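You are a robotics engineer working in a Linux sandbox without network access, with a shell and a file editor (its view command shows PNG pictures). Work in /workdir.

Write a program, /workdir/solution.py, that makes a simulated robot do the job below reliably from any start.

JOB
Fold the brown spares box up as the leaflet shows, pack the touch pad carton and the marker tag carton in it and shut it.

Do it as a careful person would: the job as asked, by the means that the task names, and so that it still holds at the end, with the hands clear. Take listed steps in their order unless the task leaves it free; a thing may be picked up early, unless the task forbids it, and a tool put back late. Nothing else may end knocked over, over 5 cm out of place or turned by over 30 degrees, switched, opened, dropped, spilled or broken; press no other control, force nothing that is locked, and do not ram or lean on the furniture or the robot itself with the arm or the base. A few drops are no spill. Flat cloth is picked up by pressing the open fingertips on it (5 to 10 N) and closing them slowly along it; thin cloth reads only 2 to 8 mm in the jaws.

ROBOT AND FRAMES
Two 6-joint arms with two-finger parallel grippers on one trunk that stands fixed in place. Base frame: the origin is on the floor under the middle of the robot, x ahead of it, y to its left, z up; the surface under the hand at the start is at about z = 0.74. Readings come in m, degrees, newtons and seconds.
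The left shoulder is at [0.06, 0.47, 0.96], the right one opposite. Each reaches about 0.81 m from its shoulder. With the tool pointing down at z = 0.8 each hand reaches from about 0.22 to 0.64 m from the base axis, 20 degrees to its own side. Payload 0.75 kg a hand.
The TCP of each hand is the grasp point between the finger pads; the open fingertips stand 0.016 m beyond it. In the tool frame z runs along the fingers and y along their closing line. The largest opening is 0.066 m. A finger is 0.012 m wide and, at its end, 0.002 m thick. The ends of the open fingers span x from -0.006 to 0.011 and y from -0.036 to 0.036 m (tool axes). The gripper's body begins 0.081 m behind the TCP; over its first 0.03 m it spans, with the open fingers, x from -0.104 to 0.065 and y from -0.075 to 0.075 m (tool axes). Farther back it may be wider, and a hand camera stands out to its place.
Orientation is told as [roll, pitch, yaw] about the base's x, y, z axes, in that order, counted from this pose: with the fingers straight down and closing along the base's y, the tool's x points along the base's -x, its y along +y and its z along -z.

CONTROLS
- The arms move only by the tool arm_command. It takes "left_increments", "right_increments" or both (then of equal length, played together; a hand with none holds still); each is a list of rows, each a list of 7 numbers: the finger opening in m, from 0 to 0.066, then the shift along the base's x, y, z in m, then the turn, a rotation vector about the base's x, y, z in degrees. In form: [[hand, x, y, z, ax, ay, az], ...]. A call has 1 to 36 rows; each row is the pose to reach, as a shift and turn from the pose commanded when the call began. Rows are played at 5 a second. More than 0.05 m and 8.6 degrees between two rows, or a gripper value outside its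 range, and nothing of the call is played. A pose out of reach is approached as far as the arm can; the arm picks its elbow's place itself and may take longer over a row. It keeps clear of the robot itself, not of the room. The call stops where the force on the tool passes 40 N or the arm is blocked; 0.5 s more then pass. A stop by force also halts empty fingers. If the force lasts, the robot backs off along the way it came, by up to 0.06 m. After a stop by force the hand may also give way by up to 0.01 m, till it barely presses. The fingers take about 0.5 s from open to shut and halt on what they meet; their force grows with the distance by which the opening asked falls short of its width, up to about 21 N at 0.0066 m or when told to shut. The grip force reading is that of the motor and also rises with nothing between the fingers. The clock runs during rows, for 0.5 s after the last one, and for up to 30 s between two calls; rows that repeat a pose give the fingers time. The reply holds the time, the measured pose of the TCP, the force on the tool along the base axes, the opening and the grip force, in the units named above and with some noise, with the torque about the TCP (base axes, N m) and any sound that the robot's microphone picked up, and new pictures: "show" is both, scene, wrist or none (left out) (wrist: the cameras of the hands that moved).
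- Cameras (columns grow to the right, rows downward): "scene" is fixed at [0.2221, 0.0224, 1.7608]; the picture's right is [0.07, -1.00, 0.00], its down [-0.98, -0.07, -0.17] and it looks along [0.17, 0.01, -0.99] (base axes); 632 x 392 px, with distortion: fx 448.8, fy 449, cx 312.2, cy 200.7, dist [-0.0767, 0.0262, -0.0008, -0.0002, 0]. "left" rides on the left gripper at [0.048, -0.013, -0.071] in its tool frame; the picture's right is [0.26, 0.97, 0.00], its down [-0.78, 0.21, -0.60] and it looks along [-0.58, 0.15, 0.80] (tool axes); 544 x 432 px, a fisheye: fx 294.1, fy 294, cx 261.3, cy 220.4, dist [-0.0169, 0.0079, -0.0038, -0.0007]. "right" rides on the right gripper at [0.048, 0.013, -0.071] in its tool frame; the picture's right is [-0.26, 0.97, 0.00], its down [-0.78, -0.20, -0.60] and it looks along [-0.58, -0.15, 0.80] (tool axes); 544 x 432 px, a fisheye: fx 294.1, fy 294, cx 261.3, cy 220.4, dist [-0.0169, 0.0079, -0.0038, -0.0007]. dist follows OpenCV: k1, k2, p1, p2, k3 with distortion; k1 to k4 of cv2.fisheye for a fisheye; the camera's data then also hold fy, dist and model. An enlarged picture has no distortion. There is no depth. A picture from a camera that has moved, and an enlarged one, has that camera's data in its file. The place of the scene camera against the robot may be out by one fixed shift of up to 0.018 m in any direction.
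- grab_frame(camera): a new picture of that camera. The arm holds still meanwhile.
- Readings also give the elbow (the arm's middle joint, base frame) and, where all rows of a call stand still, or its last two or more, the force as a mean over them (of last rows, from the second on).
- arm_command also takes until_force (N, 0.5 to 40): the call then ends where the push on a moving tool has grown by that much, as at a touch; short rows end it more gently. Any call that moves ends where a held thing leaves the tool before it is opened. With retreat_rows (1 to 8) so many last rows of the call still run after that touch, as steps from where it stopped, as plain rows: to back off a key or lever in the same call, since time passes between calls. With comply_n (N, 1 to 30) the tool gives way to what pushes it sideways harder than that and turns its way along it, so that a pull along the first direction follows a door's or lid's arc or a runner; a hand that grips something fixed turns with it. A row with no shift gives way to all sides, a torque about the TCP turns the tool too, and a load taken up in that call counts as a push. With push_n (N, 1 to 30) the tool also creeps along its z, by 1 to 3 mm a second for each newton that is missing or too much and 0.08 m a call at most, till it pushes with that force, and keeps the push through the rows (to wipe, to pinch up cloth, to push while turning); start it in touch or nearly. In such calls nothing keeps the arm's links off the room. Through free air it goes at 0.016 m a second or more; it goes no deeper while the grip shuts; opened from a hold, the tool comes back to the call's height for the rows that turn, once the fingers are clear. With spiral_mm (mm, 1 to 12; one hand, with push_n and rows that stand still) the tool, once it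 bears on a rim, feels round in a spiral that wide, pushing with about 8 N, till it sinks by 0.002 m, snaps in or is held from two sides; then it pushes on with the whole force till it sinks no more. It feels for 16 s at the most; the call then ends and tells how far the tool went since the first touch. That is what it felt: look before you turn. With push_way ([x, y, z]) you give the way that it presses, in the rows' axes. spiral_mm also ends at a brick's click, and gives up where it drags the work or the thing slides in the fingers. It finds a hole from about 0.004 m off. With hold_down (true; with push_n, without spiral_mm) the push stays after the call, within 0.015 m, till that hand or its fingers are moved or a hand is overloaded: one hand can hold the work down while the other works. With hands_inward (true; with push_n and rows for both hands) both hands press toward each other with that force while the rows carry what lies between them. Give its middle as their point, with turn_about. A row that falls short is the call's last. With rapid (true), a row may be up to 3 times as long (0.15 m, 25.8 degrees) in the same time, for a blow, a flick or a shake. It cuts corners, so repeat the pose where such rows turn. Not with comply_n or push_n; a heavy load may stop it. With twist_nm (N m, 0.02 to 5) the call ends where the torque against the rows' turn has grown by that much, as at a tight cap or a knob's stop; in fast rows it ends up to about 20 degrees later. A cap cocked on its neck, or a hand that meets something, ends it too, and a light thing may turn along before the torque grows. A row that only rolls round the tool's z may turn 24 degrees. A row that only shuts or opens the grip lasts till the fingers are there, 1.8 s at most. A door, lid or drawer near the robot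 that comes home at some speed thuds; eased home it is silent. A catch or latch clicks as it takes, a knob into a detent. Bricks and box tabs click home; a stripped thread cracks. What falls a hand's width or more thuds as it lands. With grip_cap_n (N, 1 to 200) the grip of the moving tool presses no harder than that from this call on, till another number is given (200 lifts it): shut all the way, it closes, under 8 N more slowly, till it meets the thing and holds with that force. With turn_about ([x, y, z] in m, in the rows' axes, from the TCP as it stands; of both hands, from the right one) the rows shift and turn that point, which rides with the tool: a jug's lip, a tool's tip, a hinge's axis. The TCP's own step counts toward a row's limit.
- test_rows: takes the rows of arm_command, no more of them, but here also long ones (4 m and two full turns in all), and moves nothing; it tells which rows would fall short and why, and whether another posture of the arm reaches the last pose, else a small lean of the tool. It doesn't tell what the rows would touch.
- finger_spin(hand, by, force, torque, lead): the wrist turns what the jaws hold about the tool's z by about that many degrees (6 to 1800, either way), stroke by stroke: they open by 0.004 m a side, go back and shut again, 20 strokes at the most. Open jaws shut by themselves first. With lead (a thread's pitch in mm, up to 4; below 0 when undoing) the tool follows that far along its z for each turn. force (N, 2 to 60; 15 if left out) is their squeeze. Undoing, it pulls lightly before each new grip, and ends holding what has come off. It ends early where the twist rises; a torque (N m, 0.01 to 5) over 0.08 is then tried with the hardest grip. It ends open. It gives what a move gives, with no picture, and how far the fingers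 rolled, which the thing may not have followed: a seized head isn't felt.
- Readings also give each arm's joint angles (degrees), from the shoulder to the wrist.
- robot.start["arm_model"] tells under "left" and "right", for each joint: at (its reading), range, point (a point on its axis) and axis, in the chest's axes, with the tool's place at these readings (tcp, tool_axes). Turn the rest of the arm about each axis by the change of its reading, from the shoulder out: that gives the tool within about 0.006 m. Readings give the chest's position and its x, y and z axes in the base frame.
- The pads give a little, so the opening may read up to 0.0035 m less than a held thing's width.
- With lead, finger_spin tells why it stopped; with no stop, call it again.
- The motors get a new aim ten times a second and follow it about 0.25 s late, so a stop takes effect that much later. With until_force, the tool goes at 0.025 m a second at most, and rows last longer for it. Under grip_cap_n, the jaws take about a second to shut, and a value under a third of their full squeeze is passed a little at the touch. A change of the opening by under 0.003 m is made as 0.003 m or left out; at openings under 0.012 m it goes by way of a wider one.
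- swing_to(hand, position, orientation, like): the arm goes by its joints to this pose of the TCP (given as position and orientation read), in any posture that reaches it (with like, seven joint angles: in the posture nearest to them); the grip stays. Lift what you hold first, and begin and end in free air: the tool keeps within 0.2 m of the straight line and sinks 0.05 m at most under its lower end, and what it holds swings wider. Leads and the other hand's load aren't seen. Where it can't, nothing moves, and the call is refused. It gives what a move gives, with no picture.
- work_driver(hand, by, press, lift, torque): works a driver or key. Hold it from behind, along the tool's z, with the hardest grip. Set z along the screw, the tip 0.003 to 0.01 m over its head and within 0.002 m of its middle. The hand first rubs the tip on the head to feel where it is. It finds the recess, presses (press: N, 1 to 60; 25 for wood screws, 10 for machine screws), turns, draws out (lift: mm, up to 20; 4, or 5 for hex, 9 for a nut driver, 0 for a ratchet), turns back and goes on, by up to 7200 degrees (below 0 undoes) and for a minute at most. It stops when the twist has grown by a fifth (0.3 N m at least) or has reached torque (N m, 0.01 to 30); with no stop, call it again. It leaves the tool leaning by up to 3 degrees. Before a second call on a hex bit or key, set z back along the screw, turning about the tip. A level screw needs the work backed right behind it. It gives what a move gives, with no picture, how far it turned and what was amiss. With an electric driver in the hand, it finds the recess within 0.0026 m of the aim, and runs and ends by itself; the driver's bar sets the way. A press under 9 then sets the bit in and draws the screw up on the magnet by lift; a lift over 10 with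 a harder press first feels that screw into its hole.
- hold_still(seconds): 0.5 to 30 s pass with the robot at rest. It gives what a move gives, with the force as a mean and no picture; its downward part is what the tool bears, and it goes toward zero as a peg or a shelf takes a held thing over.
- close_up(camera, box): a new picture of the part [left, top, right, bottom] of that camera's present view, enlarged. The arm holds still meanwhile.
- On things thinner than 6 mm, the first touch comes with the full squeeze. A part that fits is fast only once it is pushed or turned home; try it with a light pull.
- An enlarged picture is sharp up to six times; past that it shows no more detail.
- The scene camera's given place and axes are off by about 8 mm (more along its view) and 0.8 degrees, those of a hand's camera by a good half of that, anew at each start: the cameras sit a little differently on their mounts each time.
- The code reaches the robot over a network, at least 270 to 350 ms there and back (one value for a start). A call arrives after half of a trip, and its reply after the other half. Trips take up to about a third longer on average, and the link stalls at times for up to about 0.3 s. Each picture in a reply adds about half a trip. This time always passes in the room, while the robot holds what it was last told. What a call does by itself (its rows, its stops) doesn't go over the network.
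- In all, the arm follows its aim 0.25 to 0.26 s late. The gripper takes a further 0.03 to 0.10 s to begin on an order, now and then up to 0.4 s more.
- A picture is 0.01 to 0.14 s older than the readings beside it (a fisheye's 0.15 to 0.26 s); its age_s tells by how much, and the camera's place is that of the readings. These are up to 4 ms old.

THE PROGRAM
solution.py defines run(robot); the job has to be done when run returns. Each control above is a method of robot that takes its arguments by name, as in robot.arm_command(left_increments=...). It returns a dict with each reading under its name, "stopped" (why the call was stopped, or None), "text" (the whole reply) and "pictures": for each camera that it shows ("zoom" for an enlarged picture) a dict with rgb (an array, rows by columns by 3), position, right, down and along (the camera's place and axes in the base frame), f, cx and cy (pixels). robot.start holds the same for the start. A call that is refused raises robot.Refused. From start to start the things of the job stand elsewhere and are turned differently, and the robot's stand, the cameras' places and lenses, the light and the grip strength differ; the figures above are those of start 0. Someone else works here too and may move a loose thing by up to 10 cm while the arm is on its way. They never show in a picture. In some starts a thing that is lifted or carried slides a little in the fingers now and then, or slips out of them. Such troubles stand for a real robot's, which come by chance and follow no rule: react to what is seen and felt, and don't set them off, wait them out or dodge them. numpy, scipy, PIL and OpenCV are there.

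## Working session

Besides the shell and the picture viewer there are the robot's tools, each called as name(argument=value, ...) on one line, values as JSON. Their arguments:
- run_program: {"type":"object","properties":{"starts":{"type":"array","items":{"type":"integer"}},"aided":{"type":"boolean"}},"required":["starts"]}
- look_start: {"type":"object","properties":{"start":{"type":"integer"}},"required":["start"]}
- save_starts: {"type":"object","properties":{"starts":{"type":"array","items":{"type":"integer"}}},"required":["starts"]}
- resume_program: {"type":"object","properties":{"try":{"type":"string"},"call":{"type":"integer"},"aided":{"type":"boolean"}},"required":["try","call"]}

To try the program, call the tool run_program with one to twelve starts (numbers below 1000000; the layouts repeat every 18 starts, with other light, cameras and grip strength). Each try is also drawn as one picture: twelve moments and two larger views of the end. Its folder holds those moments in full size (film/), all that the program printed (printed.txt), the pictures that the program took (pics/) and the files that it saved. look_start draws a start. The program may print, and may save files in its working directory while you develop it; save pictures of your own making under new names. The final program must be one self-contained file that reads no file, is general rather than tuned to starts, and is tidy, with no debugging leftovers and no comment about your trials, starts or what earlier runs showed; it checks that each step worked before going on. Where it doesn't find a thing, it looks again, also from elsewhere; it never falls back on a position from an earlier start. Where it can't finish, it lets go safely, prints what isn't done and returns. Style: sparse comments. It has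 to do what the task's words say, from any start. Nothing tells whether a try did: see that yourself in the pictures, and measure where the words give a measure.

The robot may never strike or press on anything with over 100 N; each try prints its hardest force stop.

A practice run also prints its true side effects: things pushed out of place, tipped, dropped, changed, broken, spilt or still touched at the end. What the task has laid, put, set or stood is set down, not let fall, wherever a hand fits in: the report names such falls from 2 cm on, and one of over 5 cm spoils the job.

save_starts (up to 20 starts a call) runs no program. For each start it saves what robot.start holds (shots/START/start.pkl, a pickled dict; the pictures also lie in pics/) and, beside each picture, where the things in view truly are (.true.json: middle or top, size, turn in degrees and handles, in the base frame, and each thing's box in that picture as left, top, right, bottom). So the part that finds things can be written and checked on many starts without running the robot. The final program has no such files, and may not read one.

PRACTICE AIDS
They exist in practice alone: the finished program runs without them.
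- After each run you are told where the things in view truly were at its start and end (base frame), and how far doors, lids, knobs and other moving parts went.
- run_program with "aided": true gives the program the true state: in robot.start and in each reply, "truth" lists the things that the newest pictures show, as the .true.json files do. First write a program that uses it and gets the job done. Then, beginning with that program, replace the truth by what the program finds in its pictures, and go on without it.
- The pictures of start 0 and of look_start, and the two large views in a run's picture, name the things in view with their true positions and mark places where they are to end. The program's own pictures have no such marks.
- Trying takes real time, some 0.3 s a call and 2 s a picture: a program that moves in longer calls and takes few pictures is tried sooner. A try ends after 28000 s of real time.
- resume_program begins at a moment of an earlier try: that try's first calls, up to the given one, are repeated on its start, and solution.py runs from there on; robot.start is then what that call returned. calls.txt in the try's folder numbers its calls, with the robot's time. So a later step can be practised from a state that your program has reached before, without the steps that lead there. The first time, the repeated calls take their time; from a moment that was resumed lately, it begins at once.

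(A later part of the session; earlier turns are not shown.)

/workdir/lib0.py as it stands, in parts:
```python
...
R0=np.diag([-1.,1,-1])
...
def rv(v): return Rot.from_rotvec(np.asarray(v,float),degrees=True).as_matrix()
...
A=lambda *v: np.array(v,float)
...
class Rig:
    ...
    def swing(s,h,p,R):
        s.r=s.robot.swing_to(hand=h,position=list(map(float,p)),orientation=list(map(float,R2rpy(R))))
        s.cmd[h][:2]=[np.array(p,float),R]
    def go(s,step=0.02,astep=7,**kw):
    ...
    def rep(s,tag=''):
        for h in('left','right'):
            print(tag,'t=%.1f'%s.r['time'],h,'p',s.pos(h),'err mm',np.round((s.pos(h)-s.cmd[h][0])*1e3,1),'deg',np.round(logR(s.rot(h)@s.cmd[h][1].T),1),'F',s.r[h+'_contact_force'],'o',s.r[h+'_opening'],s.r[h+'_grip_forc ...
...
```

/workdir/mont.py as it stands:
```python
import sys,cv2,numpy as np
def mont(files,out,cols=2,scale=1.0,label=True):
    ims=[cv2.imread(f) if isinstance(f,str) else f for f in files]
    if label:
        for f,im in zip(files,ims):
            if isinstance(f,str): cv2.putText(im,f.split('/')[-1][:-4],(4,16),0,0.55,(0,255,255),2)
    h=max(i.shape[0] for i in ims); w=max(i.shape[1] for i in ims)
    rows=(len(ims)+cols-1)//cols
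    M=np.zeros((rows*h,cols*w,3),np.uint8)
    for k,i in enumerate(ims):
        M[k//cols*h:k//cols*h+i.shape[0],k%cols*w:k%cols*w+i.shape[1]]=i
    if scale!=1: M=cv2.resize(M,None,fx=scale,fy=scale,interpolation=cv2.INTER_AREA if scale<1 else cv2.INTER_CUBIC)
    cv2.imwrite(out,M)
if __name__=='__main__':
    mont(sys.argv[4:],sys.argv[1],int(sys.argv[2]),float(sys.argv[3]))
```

View /workdir/v/a.png

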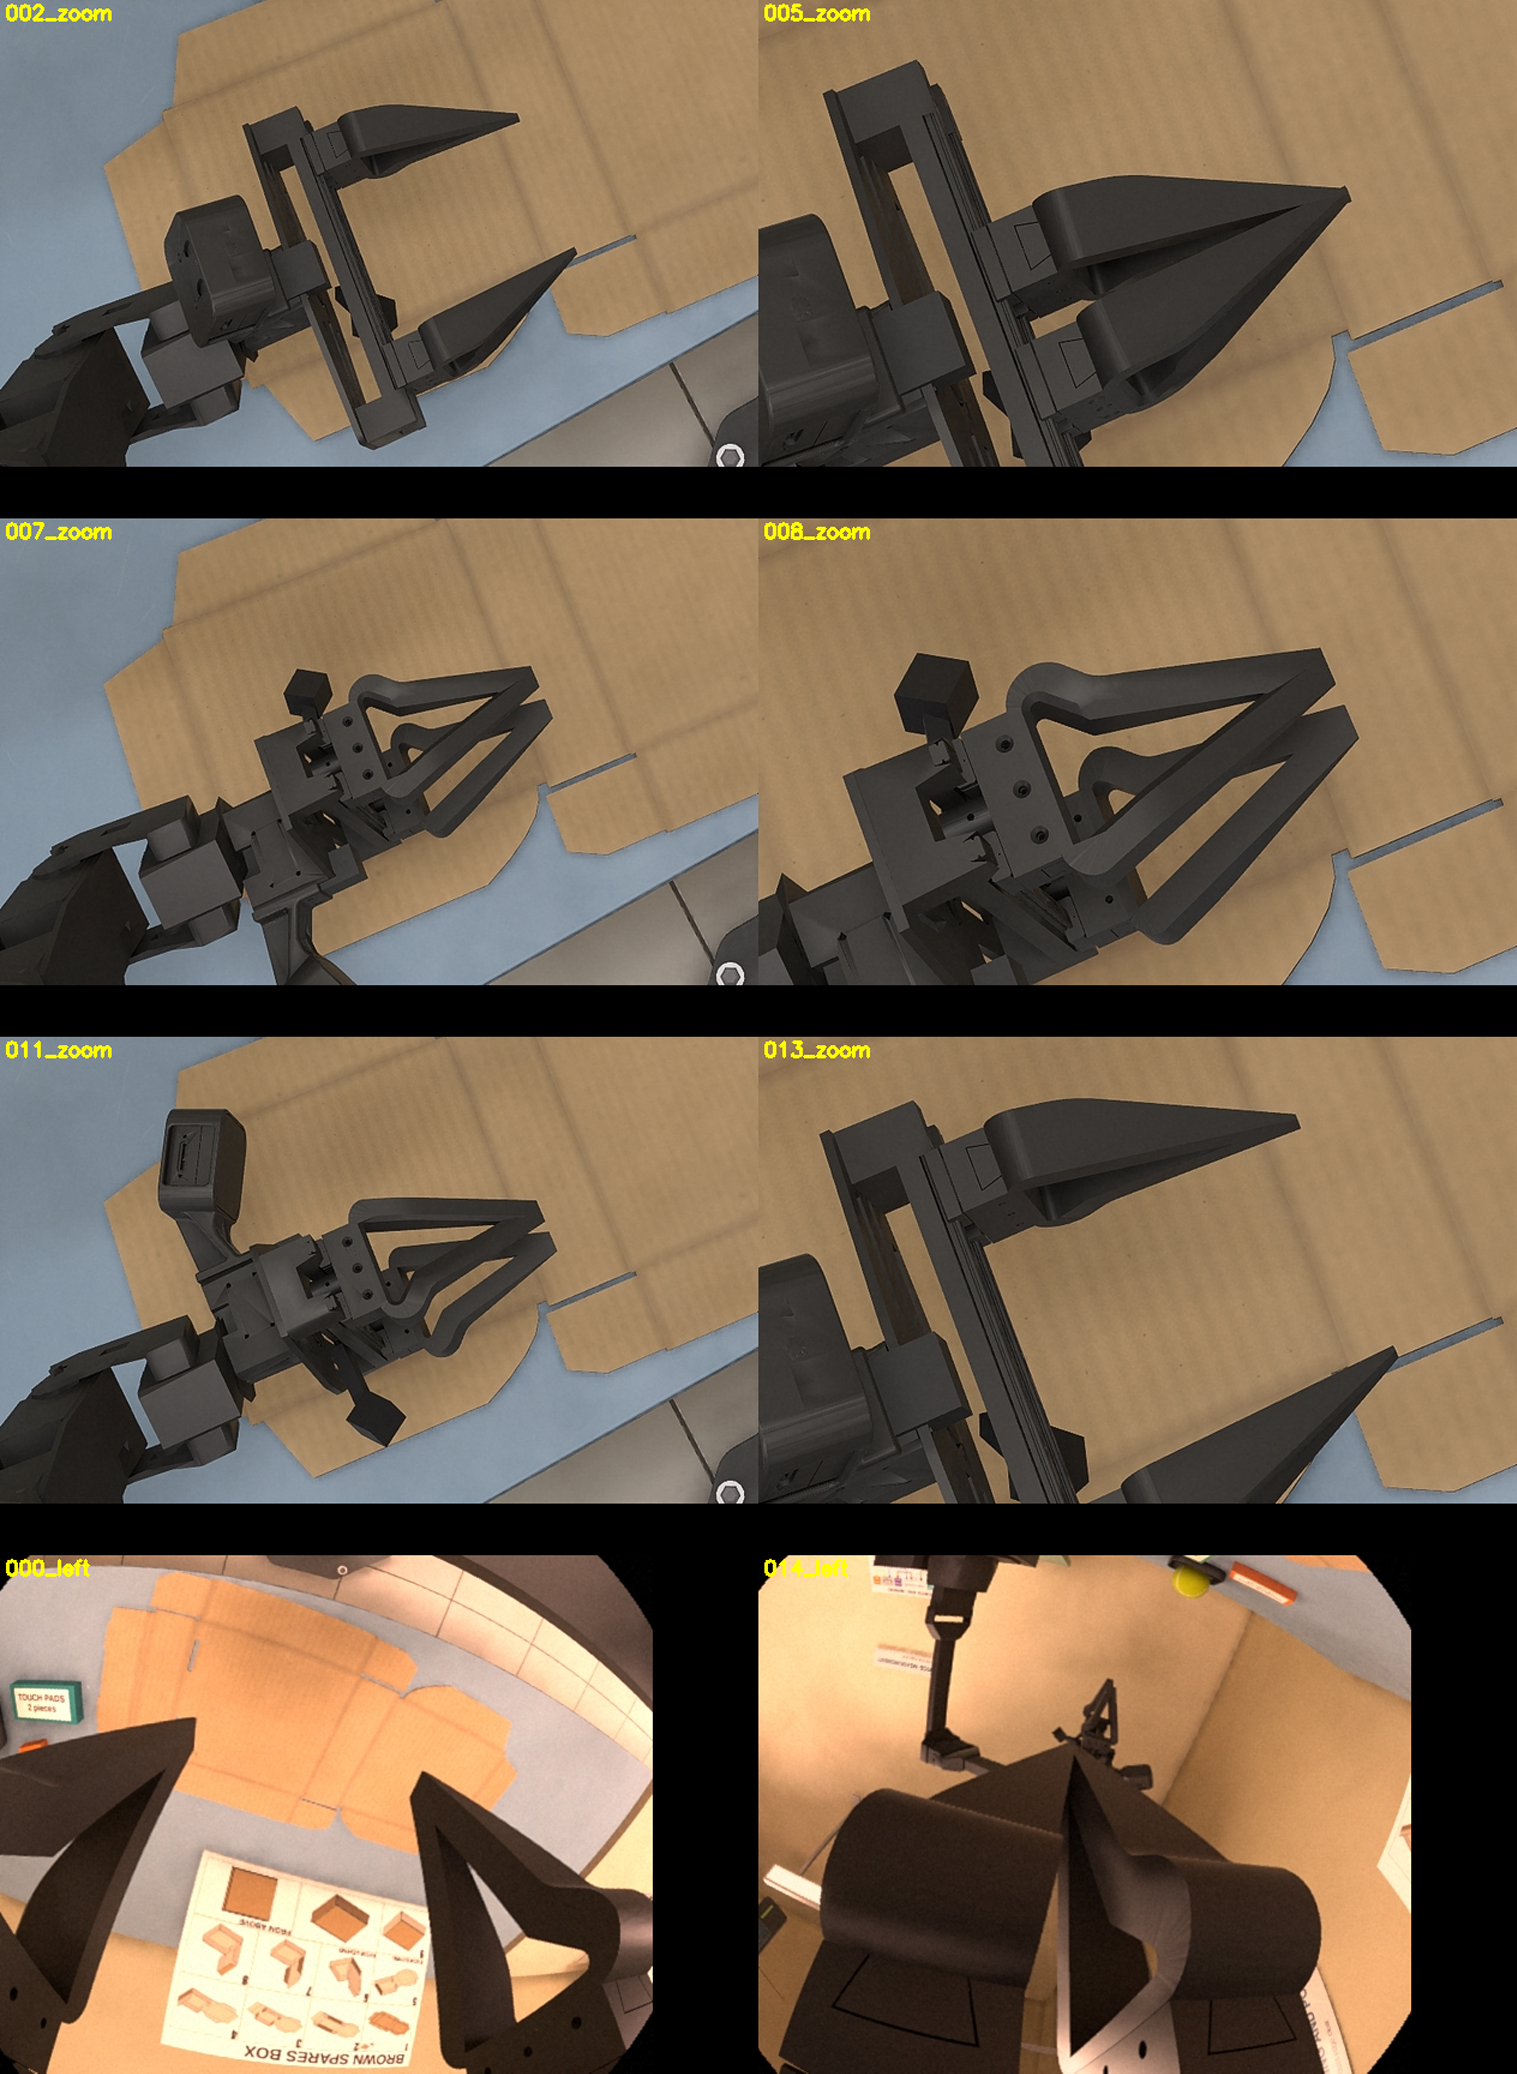

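```bash
cd /workdir; cat >> lib0.py <<'EOF'
import warnings; warnings.filterwarnings('ignore')
SHORT={'left side':'Ls','right side':'Rs','left front ear':'LF','right front ear':'RF','left back ear':'LB','right back ear':'RB','front wall':'fw','wall top':'wt','inner wall':'iw','back wall':'bw','lid':'lid','left lid wing':'Lw','right lid wing':'Rw','lid flap':'fl'}
def truth(r):
    T={t['name']:t for t in r.get('truth') or []}
    b=T.get('brown spares box')
    s='box %s %s t%s '%(b['centre'],b['yaw'],b['tilt']) if b else ''
    return s+' '.join('%s=%.0f'%(v,T['brown spares box '+k]['now']) for k,v in SHORT.items() if 'brown spares box '+k in T)
def boxpose(r):
    b=[t for t in r['truth'] if t['name']=='brown spares box'][0]
    return A(b['centre'][0],b['centre'][1],0.74),rv([0,0,b['yaw']])
def zoom(robot,p,w=60):
    c=robot.start['pictures']['scene']; d=p-c['position']
    u=c['cx']+c['f']*(d@c['right'])/(d@c['along']); v=c['cy']+c['f']*(d@c['down'])/(d@c['along'])
    return robot.close_up(camera='scene',box=[int(u-w*1.6),int(v-w),int(u+w*1.6),int(v+w)])
def tool(tx,ty,yaw=0):
    "lean of the body toward +x by tx, toward +y by ty; closing line yawed"
    z=-A(np.tan(np.radians(tx)),np.tan(np.radians(ty)),1); z/=np.linalg.norm(z)
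    ax=np.cross([0,0,-1],z); n=np.linalg.norm(ax)
    T=rv(ax/n*np.degrees(np.arcsin(n))) if n>1e-9 else np.eye(3)
    return T@rv([0,0,yaw])@R0
EOF
cat > e2.py <<'EOF'
def run(robot):
    g=Rig(robot)
    o,B=boxpose(robot.start)
    def P(tip,R,loc,op): 
        R=B@R
        return (o+B@A(*tip)-R@A(*loc),R,op)
    RL=tool(-10,30,-90); RR=tool(12,-25,90)
    g.swing('left',*P((-0.02,0.05,0.12),RL,(0,0,0.016),0.066)[:2])
    far=(0.002,-0.033,0.016) if (RR@A(0,-1,0))[0]>0 else (0.002,0.033,0.016)
    g.swing('right',*P((0.15,-0.03,0.08),RR,far,0.066)[:2]); g.rep()
    g.go(left=[P((-0.02,0.05,0.03),RL,(0,0,0.016),0.0)],right=[P((0.15,-0.03,0.03),RR,far,0.066)],show='both'); g.rep(); print(truth(g.r))
    for z in (0.015,0.01,0.005,0,-0.005,-0.01):
        g.go(left=[P((-0.02,0.05,z),RL,(0,0,0.016),0.0)]*2,right=[P((0.15,-0.03,max(z,0.0)),RR,far,0.066)]*2); g.rep('z%g'%z)
    print(truth(g.r))
    for x in (0.14,0.135,0.13,0.125):
        g.go(right=[P((x,-0.03,0.002),RR,far,0.066)]*2); g.rep('x%g'%x); print(truth(g.r))
    g.r=robot.grab_frame(camera='right'); zoom(robot,o+B@A(0.1,0,0),40)
    for a in (10,20,30,45,60,90):
        r=0.040; x=0.0865+r*np.cos(np.radians(a)); z=0.004+r*np.sin(np.radians(a))
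        g.go(step=0.004,right=[P((x,-0.03,z),RR,far,0.066)],show='both'); g.rep('a%g'%a); print(truth(g.r))
    g.go(right=[P((0.15,-0.03,0.05),RR,far,0.066)],show='both'); print(truth(g.r))
    for k in range(3):
        g.r=robot.hold_still(seconds=5); print(truth(g.r))
EOF
cat lib0.py e2.py > solution.py
```

```text
(no output)
```

run_program(starts=[6], aided=true)

```text
start 6: the program ran to its end; ended at 50 s after 25 calls; force stops 0; side effects: flat box is still touched; picture: runs/004_start6/film.png
truly, at the start (base frame, m): brown spares box middle [0.402, 0.001, 0.741], turned -6.0 degrees; touch pad carton middle [0.426, -0.28, 0.749], turned 4.0 degrees; brown spares box inside top [0.402, 0.002, 0.743], turned -6.0 degrees; marker tag carton middle [0.544, -0.3, 0.749], turned 107.0 degrees; tennis ball middle [0.47, -0.424, 0.777], turned -85.0 degrees; brown spares box inner wall middle [0.384, -0.169, 0.741], turned to 0.0 degrees (shut 90.0, open 0.0); brown spares box left side middle [0.292, 0.012, 0.741], turned to 0.0 degrees (shut 90.0, open 0.0); small black dish middle [0.47, -0.424, 0.75], turned -85.0 degrees; brown spares box wall top middle [0.387, -0.142, 0.741], turned to -0.0 degrees (shut 90.0, open 0.0); brown spares box left back ear middle [0.304, 0.127, 0.741], turned to 0.0 degrees (shut 90.0, open 0.0); brown spares box front wall middle [0.39, -0.115, 0.741], turned to -0.0 degrees (shut 90.0, open 0.0); brown spares box left front ear middle [0.28, -0.105, 0.741], turned to -0.0 degrees (shut 90.0, open 0.0); brown spares box right front ear middle [0.5, -0.128, 0.741], turned to -0.0 degrees (shut 90.0, open 0.0); brown spares box back wall middle [0.414, 0.116, 0.741], turned to -0.0 degrees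 (shut 90.0, open 0.0); brown spares box left lid wing middle [0.325, 0.239, 0.741], turned to 0.0 degrees (shut 90.0, open 0.0); brown spares box right side middle [0.512, -0.011, 0.741], turned to 0.0 degrees (shut 90.0, open 0.0)
truly, at the end (base frame, m): brown spares box middle [0.393, -0.017, 0.741], turned -14.0 degrees; touch pad carton middle [0.426, -0.281, 0.749], turned 4.0 degrees; brown spares box inside top [0.394, -0.016, 0.743], turned -14.0 degrees; marker tag carton middle [0.544, -0.3, 0.749], turned 107.0 degrees; brown spares box right side middle [0.501, -0.044, 0.742], turned to 0.1 degrees (shut 90.0, open 0.0); brown spares box back wall middle [0.421, 0.095, 0.742], turned to 0.2 degrees (shut 90.0, open 0.0); brown spares box left side middle [0.286, 0.009, 0.742], turned to 0.1 degrees (shut 90.0, open 0.0); brown spares box left back ear middle [0.314, 0.121, 0.742], turned to 0.2 degrees (shut 90.0, open 0.0); brown spares box right front ear middle [0.473, -0.158, 0.742], turned to 0.0 degrees (shut 90.0, open 0.0); brown spares box right back ear middle [0.528, 0.068, 0.742], turned to 0.2 degrees (shut 90.0, open 0.0); brown spares box lid middle [0.447, 0.202, 0.742], turned to -0.2 degrees (shut 90.0, open 0.0); brown spares box front wall middle [0.366, -0.13, 0.742], turned to 0.4 degrees (shut 90.0, open 0.0); brown spares box left lid wing middle [0.35, 0.229, 0.742], turned to -0.0 degrees (shut 90.0, open 0.0); brown spares box left front ear middle [0.258, -0.105, 0.742], turned to -0.0 degrees (shut 90.0, open 0.0); brown spares box wall top middle [0.359, -0.156, 0.742], turned to 0.0 degrees (shut 90.0, open 0.0); brown spares box inner wall middle [0.353, -0.183, 0.742], turned to 0.0 degrees (shut 90.0, open 0.0)
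truly, parts that move: brown spares box inner wall turns from 90 (shut) to 0 (open) degrees: 0 at the start, 0 to 0 on the way, 0 at the end; brown spares box left side turns from 90 (shut) to 0 (open) degrees: 0 at the start, 0 to 0.1 on the way, 0.1 at the end; brown spares box wall top turns from 90 (shut) to 0 (open) degrees: -0 at the start, -0 to -0 on the way, 0 at the end; brown spares box left back ear turns from 90 (shut) to 0 (open) degrees: 0 at the start, 0 to 0.2 on the way, 0.2 at the end; brown spares box front wall turns from 90 (shut) to 0 (open) degrees: -0 at the start, -0 to 0.4 on the way, 0.4 at the end; brown spares box left front ear turns from 90 (shut) to 0 (open) degrees: -0 at the start, -0 to -0 on the way, -0 at the end; brown spares box right front ear turns from 90 (shut) to 0 (open) degrees: -0 at the start, -0 to -0 on the way, 0 at the end; brown spares box back wall turns from 90 (shut) to 0 (open) degrees: -0 at the start, -0 to 0.2 on the way, 0.2 at the end
 RB=0 fw=0 wt=-0 iw=-0 bw=0 lid=-0 Lw=0
a10 t=21.2 left p [0.3908 0.0556 0.7617] err mm [ 5.  -5.3 18. ] deg [-1.6 -1.1  0.1] F [-9.3, 11.8, 27.6] o 0.0 18.8
a10 t=21.2 right p [ 0.5088 -0.0561  0.7668] err mm [ 14.5 -11.   -5.5] deg [ 0.6 -1.4 -0.6] F [20.7, 11.1, 0.6] o 0.066 0.2
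box [0.407, -0.008, 0.741] -6.0 t0 Ls=0 Rs=0 LF=-0 RF=-0 LB=0 RB=0 fw=0 wt=-0 iw=-0 bw=0 lid=-0 Lw=0
a20 t=22.7 left p [0.3899 0.0542 0.7618] err mm [ 4.1 -6.7 18.1] deg [-1.6 -1.1 -0. ] F [-8.5, 9.6, 27.2] o 0.0 19.1
a20 t=22.7 right p [ 0.5062 -0.0595  0.7672] err mm [ 13.7 -14.6 -11.8] deg [-0.1 -0.7 -0.9] F [19.8, 10.5, -2.2] o 0.066 0.0
box [0.405, -0.009, 0.741] -7.0 t0 Ls=0 Rs=0 LF=-0 RF=0 LB=0 RB=0 fw=0 wt=-0 iw=-0 bw=0 lid=-0 Lw=0
a30 t=24.2 left p [0.389  0.0533 0.7618] err mm [ 3.2 -7.6 18.1] deg [-1.6 -1.2 -0.2] F [-8.8, 8.9, 26.4] o 0.0 19.5
a30 t=24.2 right p [ 0.5033 -0.0628  0.7676] err mm [ 13.7 -18.2 -17.7] deg [-0.7  0.  -1.5] F [20.8, 10.7, -5.3] o 0.066 0.5
box [0.404, -0.011, 0.741] -8.0 t0 Ls=0 Rs=0 LF=-0 RF=0 LB=0 RB=0 fw=0 wt=-0 iw=-0 bw=0 lid=-0 Lw=0
a45 t=25.9 left p [0.3876 0.0517 0.7618] err mm [ 1.8 -9.2 18.1] deg [-1.6 -1.2 -0.4] F [-7.9, 7.9, 25.7] o 0.0 19.1
a45 t=25.9 right p [ 0.4982 -0.0685  0.7709] err mm [ 14.9 -24.6 -22.7] deg [-1.5  1.  -2.1] F [23.1, 9.4, -7.3] o 0.066 0.3
box [0.4, -0.013, 0.741] -10.0 t0 Ls=0 Rs=4 LF=-0 RF=0 LB=0 RB=0 fw=0 wt=-0 iw=-0 bw=0 lid=-0 Lw=0
a60 t=27.6 left p [0.3863 0.0506 0.7617] err mm [  0.5 -10.3  18. ] deg [-1.6 -1.2 -0.6] F [-7.4, 7.0, 26.3] o 0.0 19.5
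a60 t=27.6 right p [ 0.4941 -0.0722  0.7745] err mm [ 19.1 -29.1 -25.5] deg [-1.7  1.2 -2.7] F [24.3, 8.0, -8.4] o 0.066 0.4
box [0.398, -0.015, 0.741] -11.0 t0 Ls=0 Rs=8 LF=-0 RF=0 LB=0 RB=0 fw=0 wt=-0 iw=-0 bw=0 lid=-0 Lw=0
a90 t=29.9 left p [0.3846 0.0487 0.7619] err mm [ -1.2 -12.2  18.2] deg [-1.7 -1.3 -0.7] F [-7.8, 6.5, 24.5] o 0.0 19.0
a90 t=29.9 right p [ 0.4441 -0.0413  0.7816] err mm [-11.   -0.3 -23.7] deg [-1.7  1.9  0.9] F [14.1, 12.4, -6.5] o 0.066 0.2
box [0.393, -0.017, 0.741] -14.0 t0 Ls=0 Rs=0 LF=-0 RF=0 LB=0 RB=0 fw=0 wt=0 iw=0 bw=0 lid=-0 Lw=0
box [0.393, -0.017, 0.741] -14.0 t0 Ls=0 Rs=0 LF=-0 RF=0 LB=0 RB=0 fw=0 wt=0 iw=0 bw=0 lid=-0 Lw=0
box [0.393, -0.017, 0.741] -14.0 t0 Ls=0 Rs=0 LF=-0 RF=0 LB=0 RB=0 fw=0 wt=0 iw=0 bw=0 lid=-0 Lw=0
box [0.393, -0.017, 0.741] -14.0 t0 Ls=0 Rs=0 LF=-0 RF=0 LB=0 RB=0 fw=0 wt=0 iw=0 bw=0 lid=-0 Lw=-0
box [0.393, -0.017, 0.741] -14.0 t0 Ls=0 Rs=0 LF=-0 RF=0 LB=0 RB=0 fw=0 wt=0 iw=0 bw=0 lid=-0 Lw=-0
```

```bash
cd /workdir; head -36 runs/004_start6/printed.txt | cut -c1-150;  p=runs/004_start6/pics; ls $p | grep png | tr '\n' ' '; python3 mont.py v/a.png 2 1 $p/003_left.png $p/003_right.png $p/*_zoom.png $p/014_right.png
```

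```text
 t=4.8 left p [0.3824 0.0641 0.8567] err mm [ -3.4   3.2 -17. ] deg [ 1.6  1.1 -0.2] F [9.5, -8.7, -4.6] o 0.066 0.0
 t=4.8 right p [ 0.5162 -0.0513  0.8316] err mm [-2.1 -3.7 -9.7] deg [-1.   1.1 -0.1] F [-16.7, -11.8, 1.1] o 0.066 0.1
 t=6.6 left p [0.3853 0.0624 0.7819] err mm [-0.5  1.5 -1.8] deg [ 0.5  0.3 -0.3] F [2.4, -1.3, 2.9] o 0.0 19.1
 t=6.6 right p [ 0.5153 -0.052   0.7817] err mm [-3.  -4.4 -9.6] deg [-1.1  1.1 -0.1] F [-15.1, -11.2, 4.4] o 0.066 0.1
box [0.402, 0.001, 0.741] -6.0 t0 Ls=0 Rs=0 LF=-0 RF=-0 LB=0 RB=0 fw=-0 wt=-0 iw=0 bw=-0 lid=0 Lw=0
z0.015 t=8.2 left p [0.3851 0.0628 0.7662] err mm [-0.7  1.9 -2.5] deg [ 0.5  0.3 -0.1] F [1.9, -1.7, 4.4] o 0.0 19.6
z0.015 t=8.2 right p [ 0.5159 -0.0515  0.7684] err mm [-2.4 -3.9 -7.9] deg [-0.9  0.9 -0.1] F [-8.1, -5.7, 4.9] o 0.0659 0.1
z0.01 t=9.4 left p [0.3849 0.0626 0.7624] err mm [-0.9  1.7 -1.3] deg [0.3 0.2 0. ] F [-0.3, 0.8, 6.9] o 0.0 19.2
z0.01 t=9.4 right p [ 0.517 -0.051  0.768] err mm [-1.3 -3.4 -3.3] deg [-0.6  0.7 -0.2] F [-4.7, -4.1, 7.8] o 0.0655 0.1
z0.005 t=10.6 left p [0.3858 0.0621 0.762 ] err mm [0.  1.2 3.3] deg [ 0.   0.2 -0. ] F [-7.0, 7.8, 14.9] o 0.0 19.2
z0.005 t=10.6 right p [ 0.5178 -0.0508  0.7676] err mm [-0.5 -3.2  1.3] deg [-0.4  0.8 -0.6] F [-19.1, -15.5, 12.5] o 0.0645 0.1
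z0 t=11.8 left p [0.3872 0.0607 0.7615] err mm [ 1.4 -0.2  7.8] deg [-0.4 -0.2  0.1] F [-8.9, 10.7, 20.4] o 0.0 19.2
z0 t=11.8 right p [ 0.5186 -0.0506  0.7675] err mm [ 0.3 -3.   6.2] deg [-0.3  1.1 -1. ] F [-20.1, -16.1, 16.6] o 0.0636 0.1
z-0.005 t=13.0 left p [0.3892 0.0587 0.7616] err mm [ 3.4 -2.2 12.9] deg [-1.  -0.6  0.2] F [-10.6, 12.0, 25.3] o 0.0 19.1
z-0.005 t=13.0 right p [ 0.5187 -0.0506  0.7675] err mm [ 0.4 -3.   6.2] deg [-0.3  1.1 -1. ] F [-18.4, -15.9, 18.0] o 0.0636 0.0
z-0.01 t=14.2 left p [0.3904 0.057  0.7614] err mm [ 4.6 -3.9 17.7] deg [-1.4 -0.9  0.2] F [-11.8, 14.0, 30.0] o 0.0 19.3
z-0.01 t=14.2 right p [ 0.5187 -0.0506  0.7675] err mm [ 0.4 -3.   6.2] deg [-0.3  1.1 -1.1] F [-18.3, -14.8, 17.0] o 0.0636 0.1
box [0.407, -0.006, 0.741] -6.0 t0 Ls=0 Rs=0 LF=-0 RF=-0 LB=0 RB=0 fw=0 wt=-0 iw=-0 bw=0 lid=-0 Lw=0
x0.14 t=15.4 left p [0.3904 0.0566 0.7615] err mm [ 4.6 -4.3 17.8] deg [-1.4 -1.   0.3] F [-11.2, 13.7, 31.4] o 0.0 18.8
x0.14 t=15.4 right p [ 0.5173 -0.0512  0.767 ] err mm [ 9.  -4.6  3.7] deg [ 0.5 -0.4 -0.7] F [13.1, 5.7, 10.4] o 0.0654 0.1
box [0.407, -0.007, 0.741] -6.0 t0 Ls=0 Rs=0 LF=-0 RF=-0 LB=0 RB=0 fw=0 wt=-0 iw=-0 bw=0 lid=-0 Lw=0
x0.135 t=16.6 left p [0.3906 0.0564 0.7617] err mm [ 4.8 -4.5 18. ] deg [-1.4 -1.   0.3] F [-10.5, 13.2, 29.9] o 0.0 18.8
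x0.135 t=16.6 right p [ 0.5165 -0.052   0.7669] err mm [13.1 -6.   3.6] deg [ 1.  -1.6 -0.1] F [17.0, 8.9, 7.1] o 0.066 0.3
box [0.407, -0.007, 0.741] -6.0 t0 Ls=0 Rs=0 LF=-0 RF=-0 LB=0 RB=0 fw=0 wt=-0 iw=-0 bw=0 lid=-0 Lw=0
x0.13 t=17.8 left p [0.3907 0.0562 0.7617] err mm [ 4.9 -4.7 18. ] deg [-1.4 -1.   0.3] F [-10.0, 12.7, 30.4] o 0.0 18.9
x0.13 t=17.8 right p [ 0.5143 -0.0532  0.7665] err mm [15.9 -7.7  3.2] deg [ 1.  -1.9 -0.3] F [20.6, 11.9, 5.5] o 0.066 0.2
box [0.407, -0.007, 0.741] -6.0 t0 Ls=0 Rs=0 LF=-0 RF=-0 LB=0 RB=0 fw=0 wt=-0 iw=-0 bw=0 lid=-0 Lw=0
x0.125 t=19.0 left p [0.3908 0.0561 0.7617] err mm [ 5.  -4.8 18. ] deg [-1.5 -1.   0.3] F [-9.6, 12.2, 29.2] o 0.0 19.5
x0.125 t=19.0 right p [ 0.5114 -0.0546  0.7667] err mm [18.  -9.6  3.4] deg [ 0.9 -1.8 -0.5] F [19.9, 10.4, 5.5] o 0.066 0.4
box [0.408, -0.007, 0.741] -6.0 t0 Ls=0 Rs=0 LF=-0 RF=-0 LB=0 RB=0 fw=0 wt=-0 iw=-0 bw=0 lid=-0 Lw=0
a10 t=21.2 left p [0.3908 0.0556 0.7617] err mm [ 5.  -5.3 18. ] deg [-1.6 -1.1  0.1] F [-9.3, 11.8, 27.6] o 0.0 18.8
a10 t=21.2 right p [ 0.5088 -0.0561  0.7668] err mm [ 14.5 -11.   -5.5] deg [ 0.6 -1.4 -0.6] F [20.7, 11.1, 0.6] o 0.066 0.2
box [0.407, -0.008, 0.741] -6.0 t0 Ls=0 Rs=0 LF=-0 RF=-0 LB=0 RB=0 fw=0 wt=-0 iw=-0 bw=0 lid=-0 Lw=0
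a20 t=22.7 left p [0.3899 0.0542 0.7618] err mm [ 4.1 -6.7 18.1] deg [-1.6 -1.1 -0. ] F [-8.5, 9.6, 27.2] o 0.0 19.1
a20 t=22.7 right p [ 0.5062 -0.0595  0.7672] err mm [ 13.7 -14.6 -11.8] deg [-0.1 -0.7 -0.9] F [19.8, 10.5, -2.2] o 0.066 0.0
box [0.405, -0.009, 0.741] -7.0 t0 Ls=0 Rs=0 LF=-0 RF=0 LB=0 RB=0 fw=0 wt=-0 iw=-0 bw=0 lid=-0 Lw=0
000_left.png 000_right.png 000_scene.png 003_left.png 003_right.png 003_scene.png 016_right.png 017_zoom.png 018_right.png 018_scene.png 019_right.png 019_scene.png 020_right.png 020_scene.png 021_right.png 021_scene.png 022_right.png 022_scene.png 023_right.png 023_scene.png 024_right.png 024_scene.png [ WARN:0@0.066] global loadsave.cpp:275 findDecoder imread_('runs/004_start6/pics/014_right.png'): can't open/read file: check file path/integrity
Traceback (most recent call last):
  File "/workdir/mont.py", line 15, in <module>
    mont(sys.argv[4:],sys.argv[1],int(sys.argv[2]),float(sys.argv[3]))
    ~~~~^^^^^^^^^^^^^^^^^^^^^^^^^^^^^^^^^^^^^^^^^^^^^^^^^^^^^^^^^^^^^^
  File "/workdir/mont.py", line 7, in mont
    h=max(i.shape[0] for i in ims); w=max(i.shape[1] for i in ims)
  File "/workdir/mont.py", line 7, in <genexpr>
    h=max(i.shape[0] for i in ims); w=max(i.shape[1] for i in ims)
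          ^^^^^^^
AttributeError: 'NoneType' object has no attribute 'shape'
```

View /workdir/v/a.png

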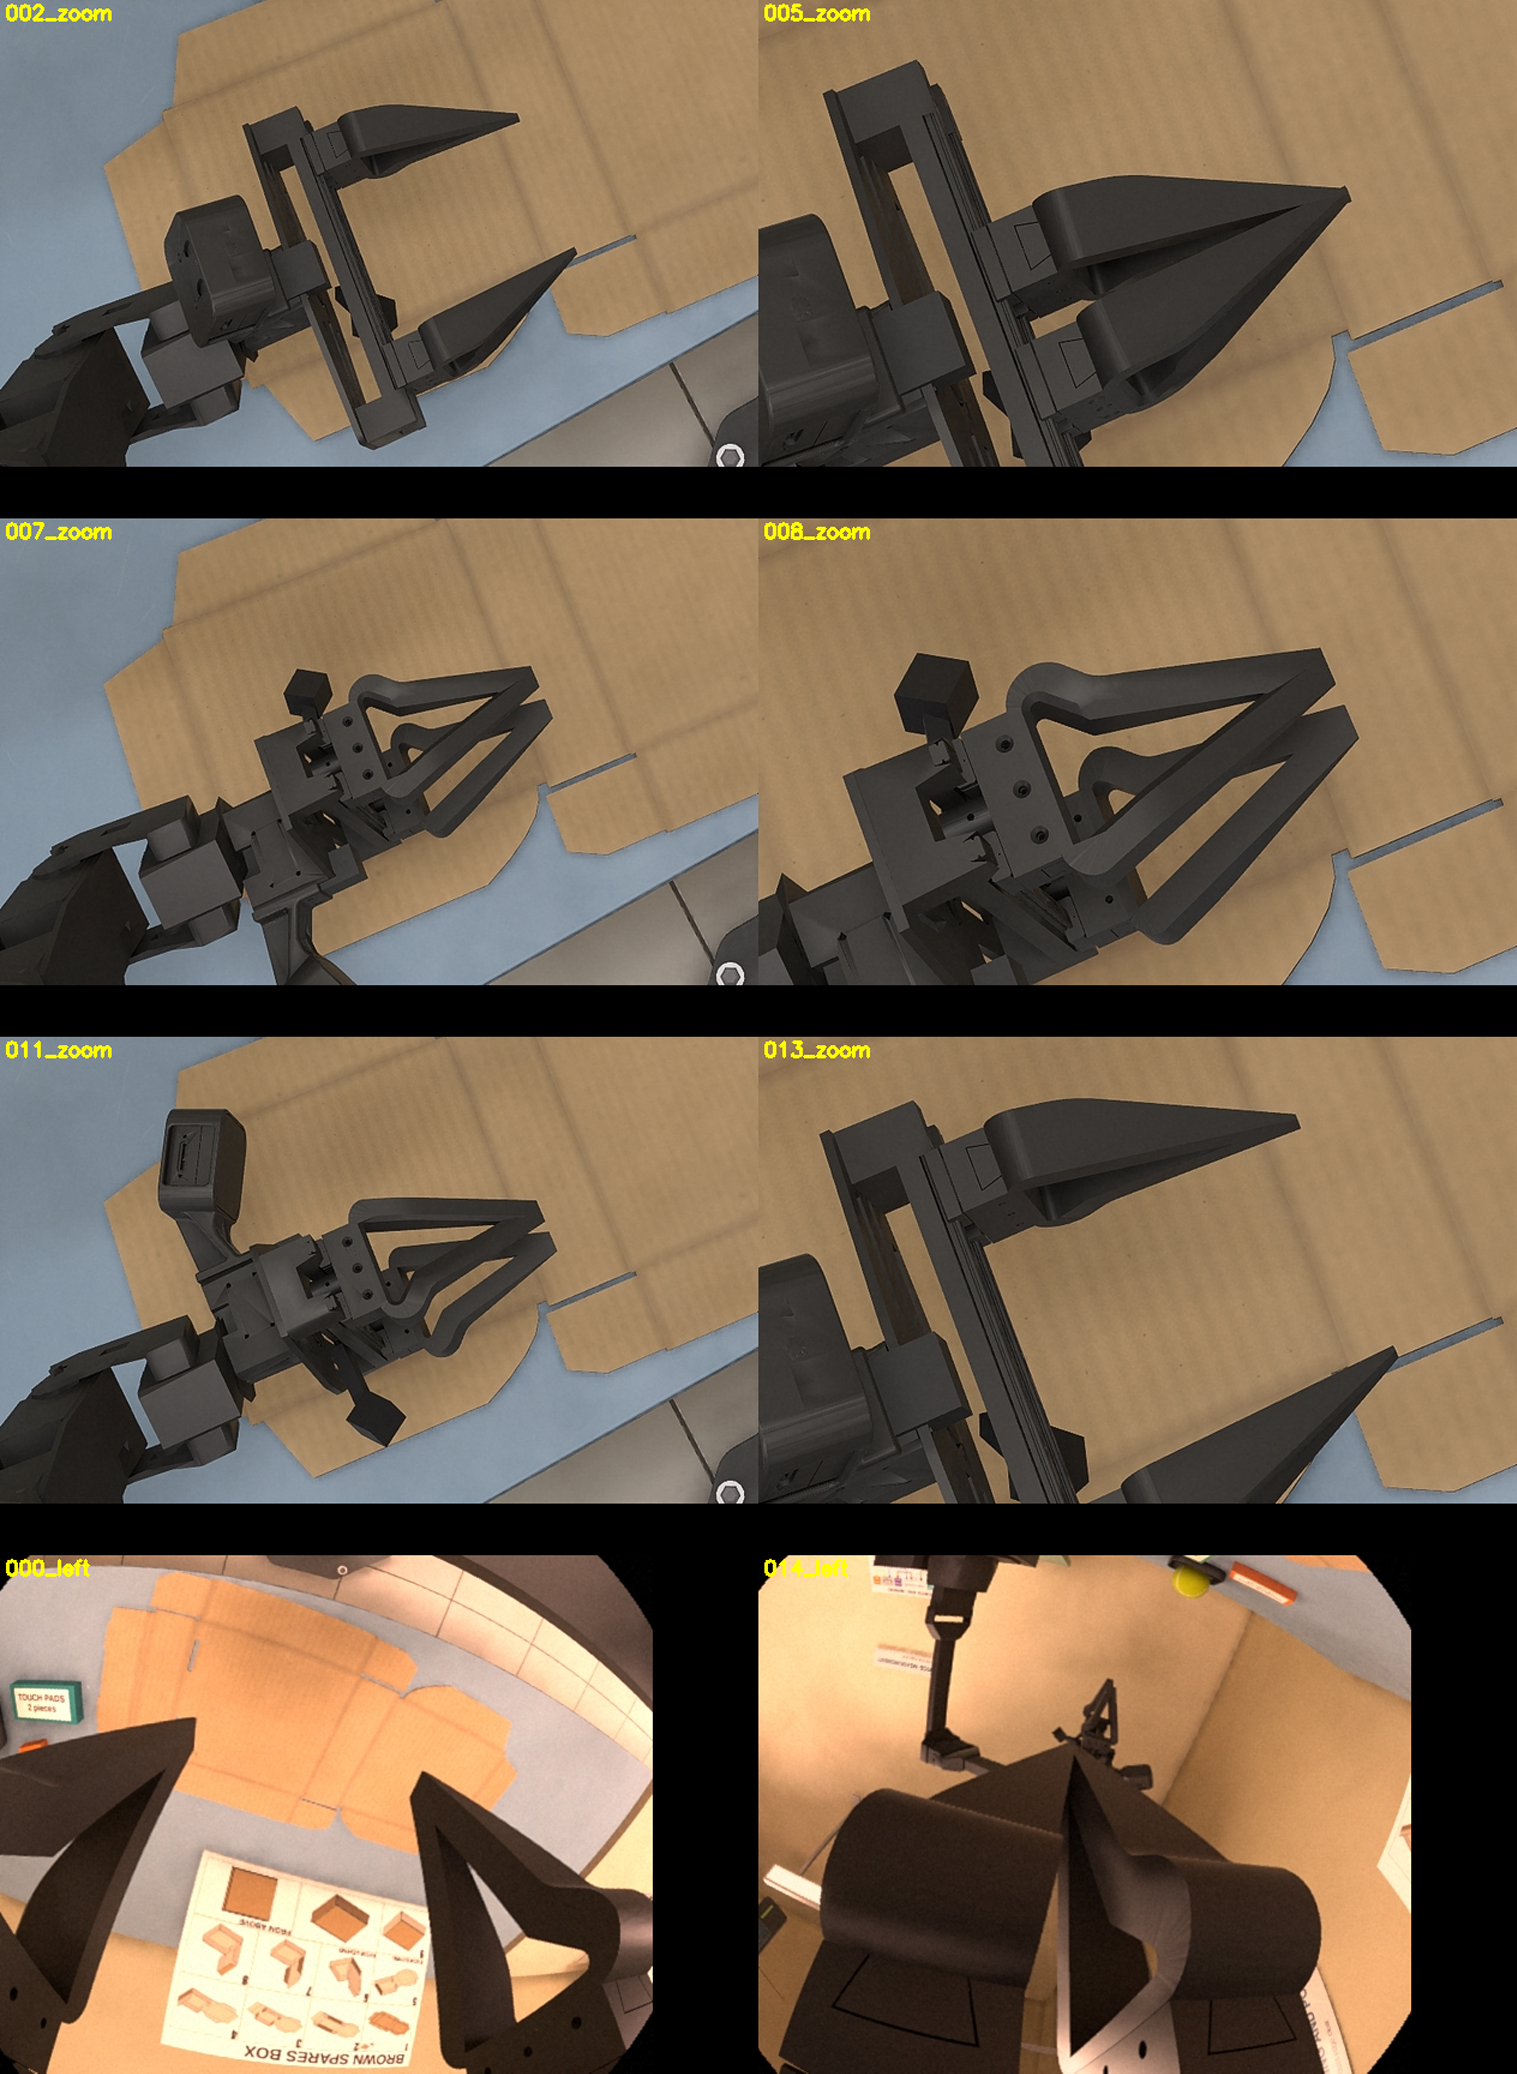

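```bash
cd /workdir; cat > geo_fit.py <<'EOF'
import json,numpy as np,collections
D=[]
for i in range(18):
    T={}
    for c in ['scene','left','right']:
        for t in json.load(open(f'shots/{i}/pics/000_{c}.true.json'))['things']: T[t['name']]=t
    P={}
    for n,t in T.items():
        if n.startswith('brown spares box ') and 'pivot' in t:
            n=n[17:]; P[n+':c']=t['centre'][:2]; P[n+':p']=t['pivot'][:2]
            if 'handles' in t: P[n+':h']=t['handles'][0][:2]
    P['floor']=T['brown spares box']['centre'][:2]
    D.append([P,np.array(P['floor']),np.radians(T['brown spares box']['yaw'])])
R=lambda a:np.array([[np.cos(a),-np.sin(a)],[np.sin(a),np.cos(a)]])
for it in range(20):
    M=collections.defaultdict(list)
    for P,o,a in D:
        for k,v in P.items(): M[k].append(R(-a)@(np.array(v)-o))
    M={k:np.mean(v,0) for k,v in M.items()}
    for k in ['lid:c','lid:p','floor','lid flap:c','inner wall:c','back wall:c','front wall:c','wall top:c']: M[k][0]=0
    M['floor'][1]=0
    for d in D:
        a=np.array([M[k] for k in d[0]]); b=np.array([d[0][k] for k in d[0]])
        am,bm=a.mean(0),b.mean(0); H=(a-am).T@(b-bm); ang=np.arctan2(H[0,1]-H[1,0],H[0,0]+H[1,1])
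        d[2]=ang; d[1]=bm-R(ang)@am
for k in sorted(M): print(k,np.round(M[k]*1000,1),end='; ')
json.dump([[*d[1],np.degrees(d[2])] for d in D],open('true_pose.json','w'))
print(np.round([[*d[1],np.degrees(d[2])] for d in D],4)[[0,6]])
EOF
python3 geo_fit.py
cat > rect0.py <<'EOF'
import cv2,json,numpy as np
x0,y0,a=json.load(open('true_pose.json'))[6]; a=np.radians(a)
def rect(n,xr,yr,s):
    im=cv2.imread(f'runs/002_start6/pics/{n}_zoom.png'); c=json.load(open(f'runs/002_start6/pics/{n}_zoom.json'))
    Y,X=np.meshgrid(np.arange(yr[0],yr[1],-1/s),np.arange(xr[0],xr[1],-1/s))
    P=np.stack([x0+(X*np.cos(a)-Y*np.sin(a))/1e3,y0+(X*np.sin(a)+Y*np.cos(a))/1e3,0*X+0.743],-1)-c['position']
    z=P@c['along']; u=c['cx']+c['f']*(P@c['right'])/z; v=c['cy']+c['f']*(P@c['down'])/z
    o=cv2.remap(im,u.astype('f'),v.astype('f'),cv2.INTER_CUBIC)
    return o
cv2.imwrite('v/a.png',rect('009',(170,-170),(380,-220),2.5))
EOF
python3 rect0.py
```

```text
Traceback (most recent call last):
  File "/workdir/geo_fit.py", line 20, in <module>
    for k in ['lid:c','lid:p','floor','lid flap:c','inner wall:c','back wall:c','front wall:c','wall top:c']: M[k][0]=0
                                                                                                              ~^^^
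KeyError: 'lid flap:c'
Traceback (most recent call last):
  File "/workdir/rect0.py", line 2, in <module>
    x0,y0,a=json.load(open('true_pose.json'))[6]; a=np.radians(a)
                      ~~~~^^^^^^^^^^^^^^^^^^
FileNotFoundError: [Errno 2] No such file or directory: 'true_pose.json'
```

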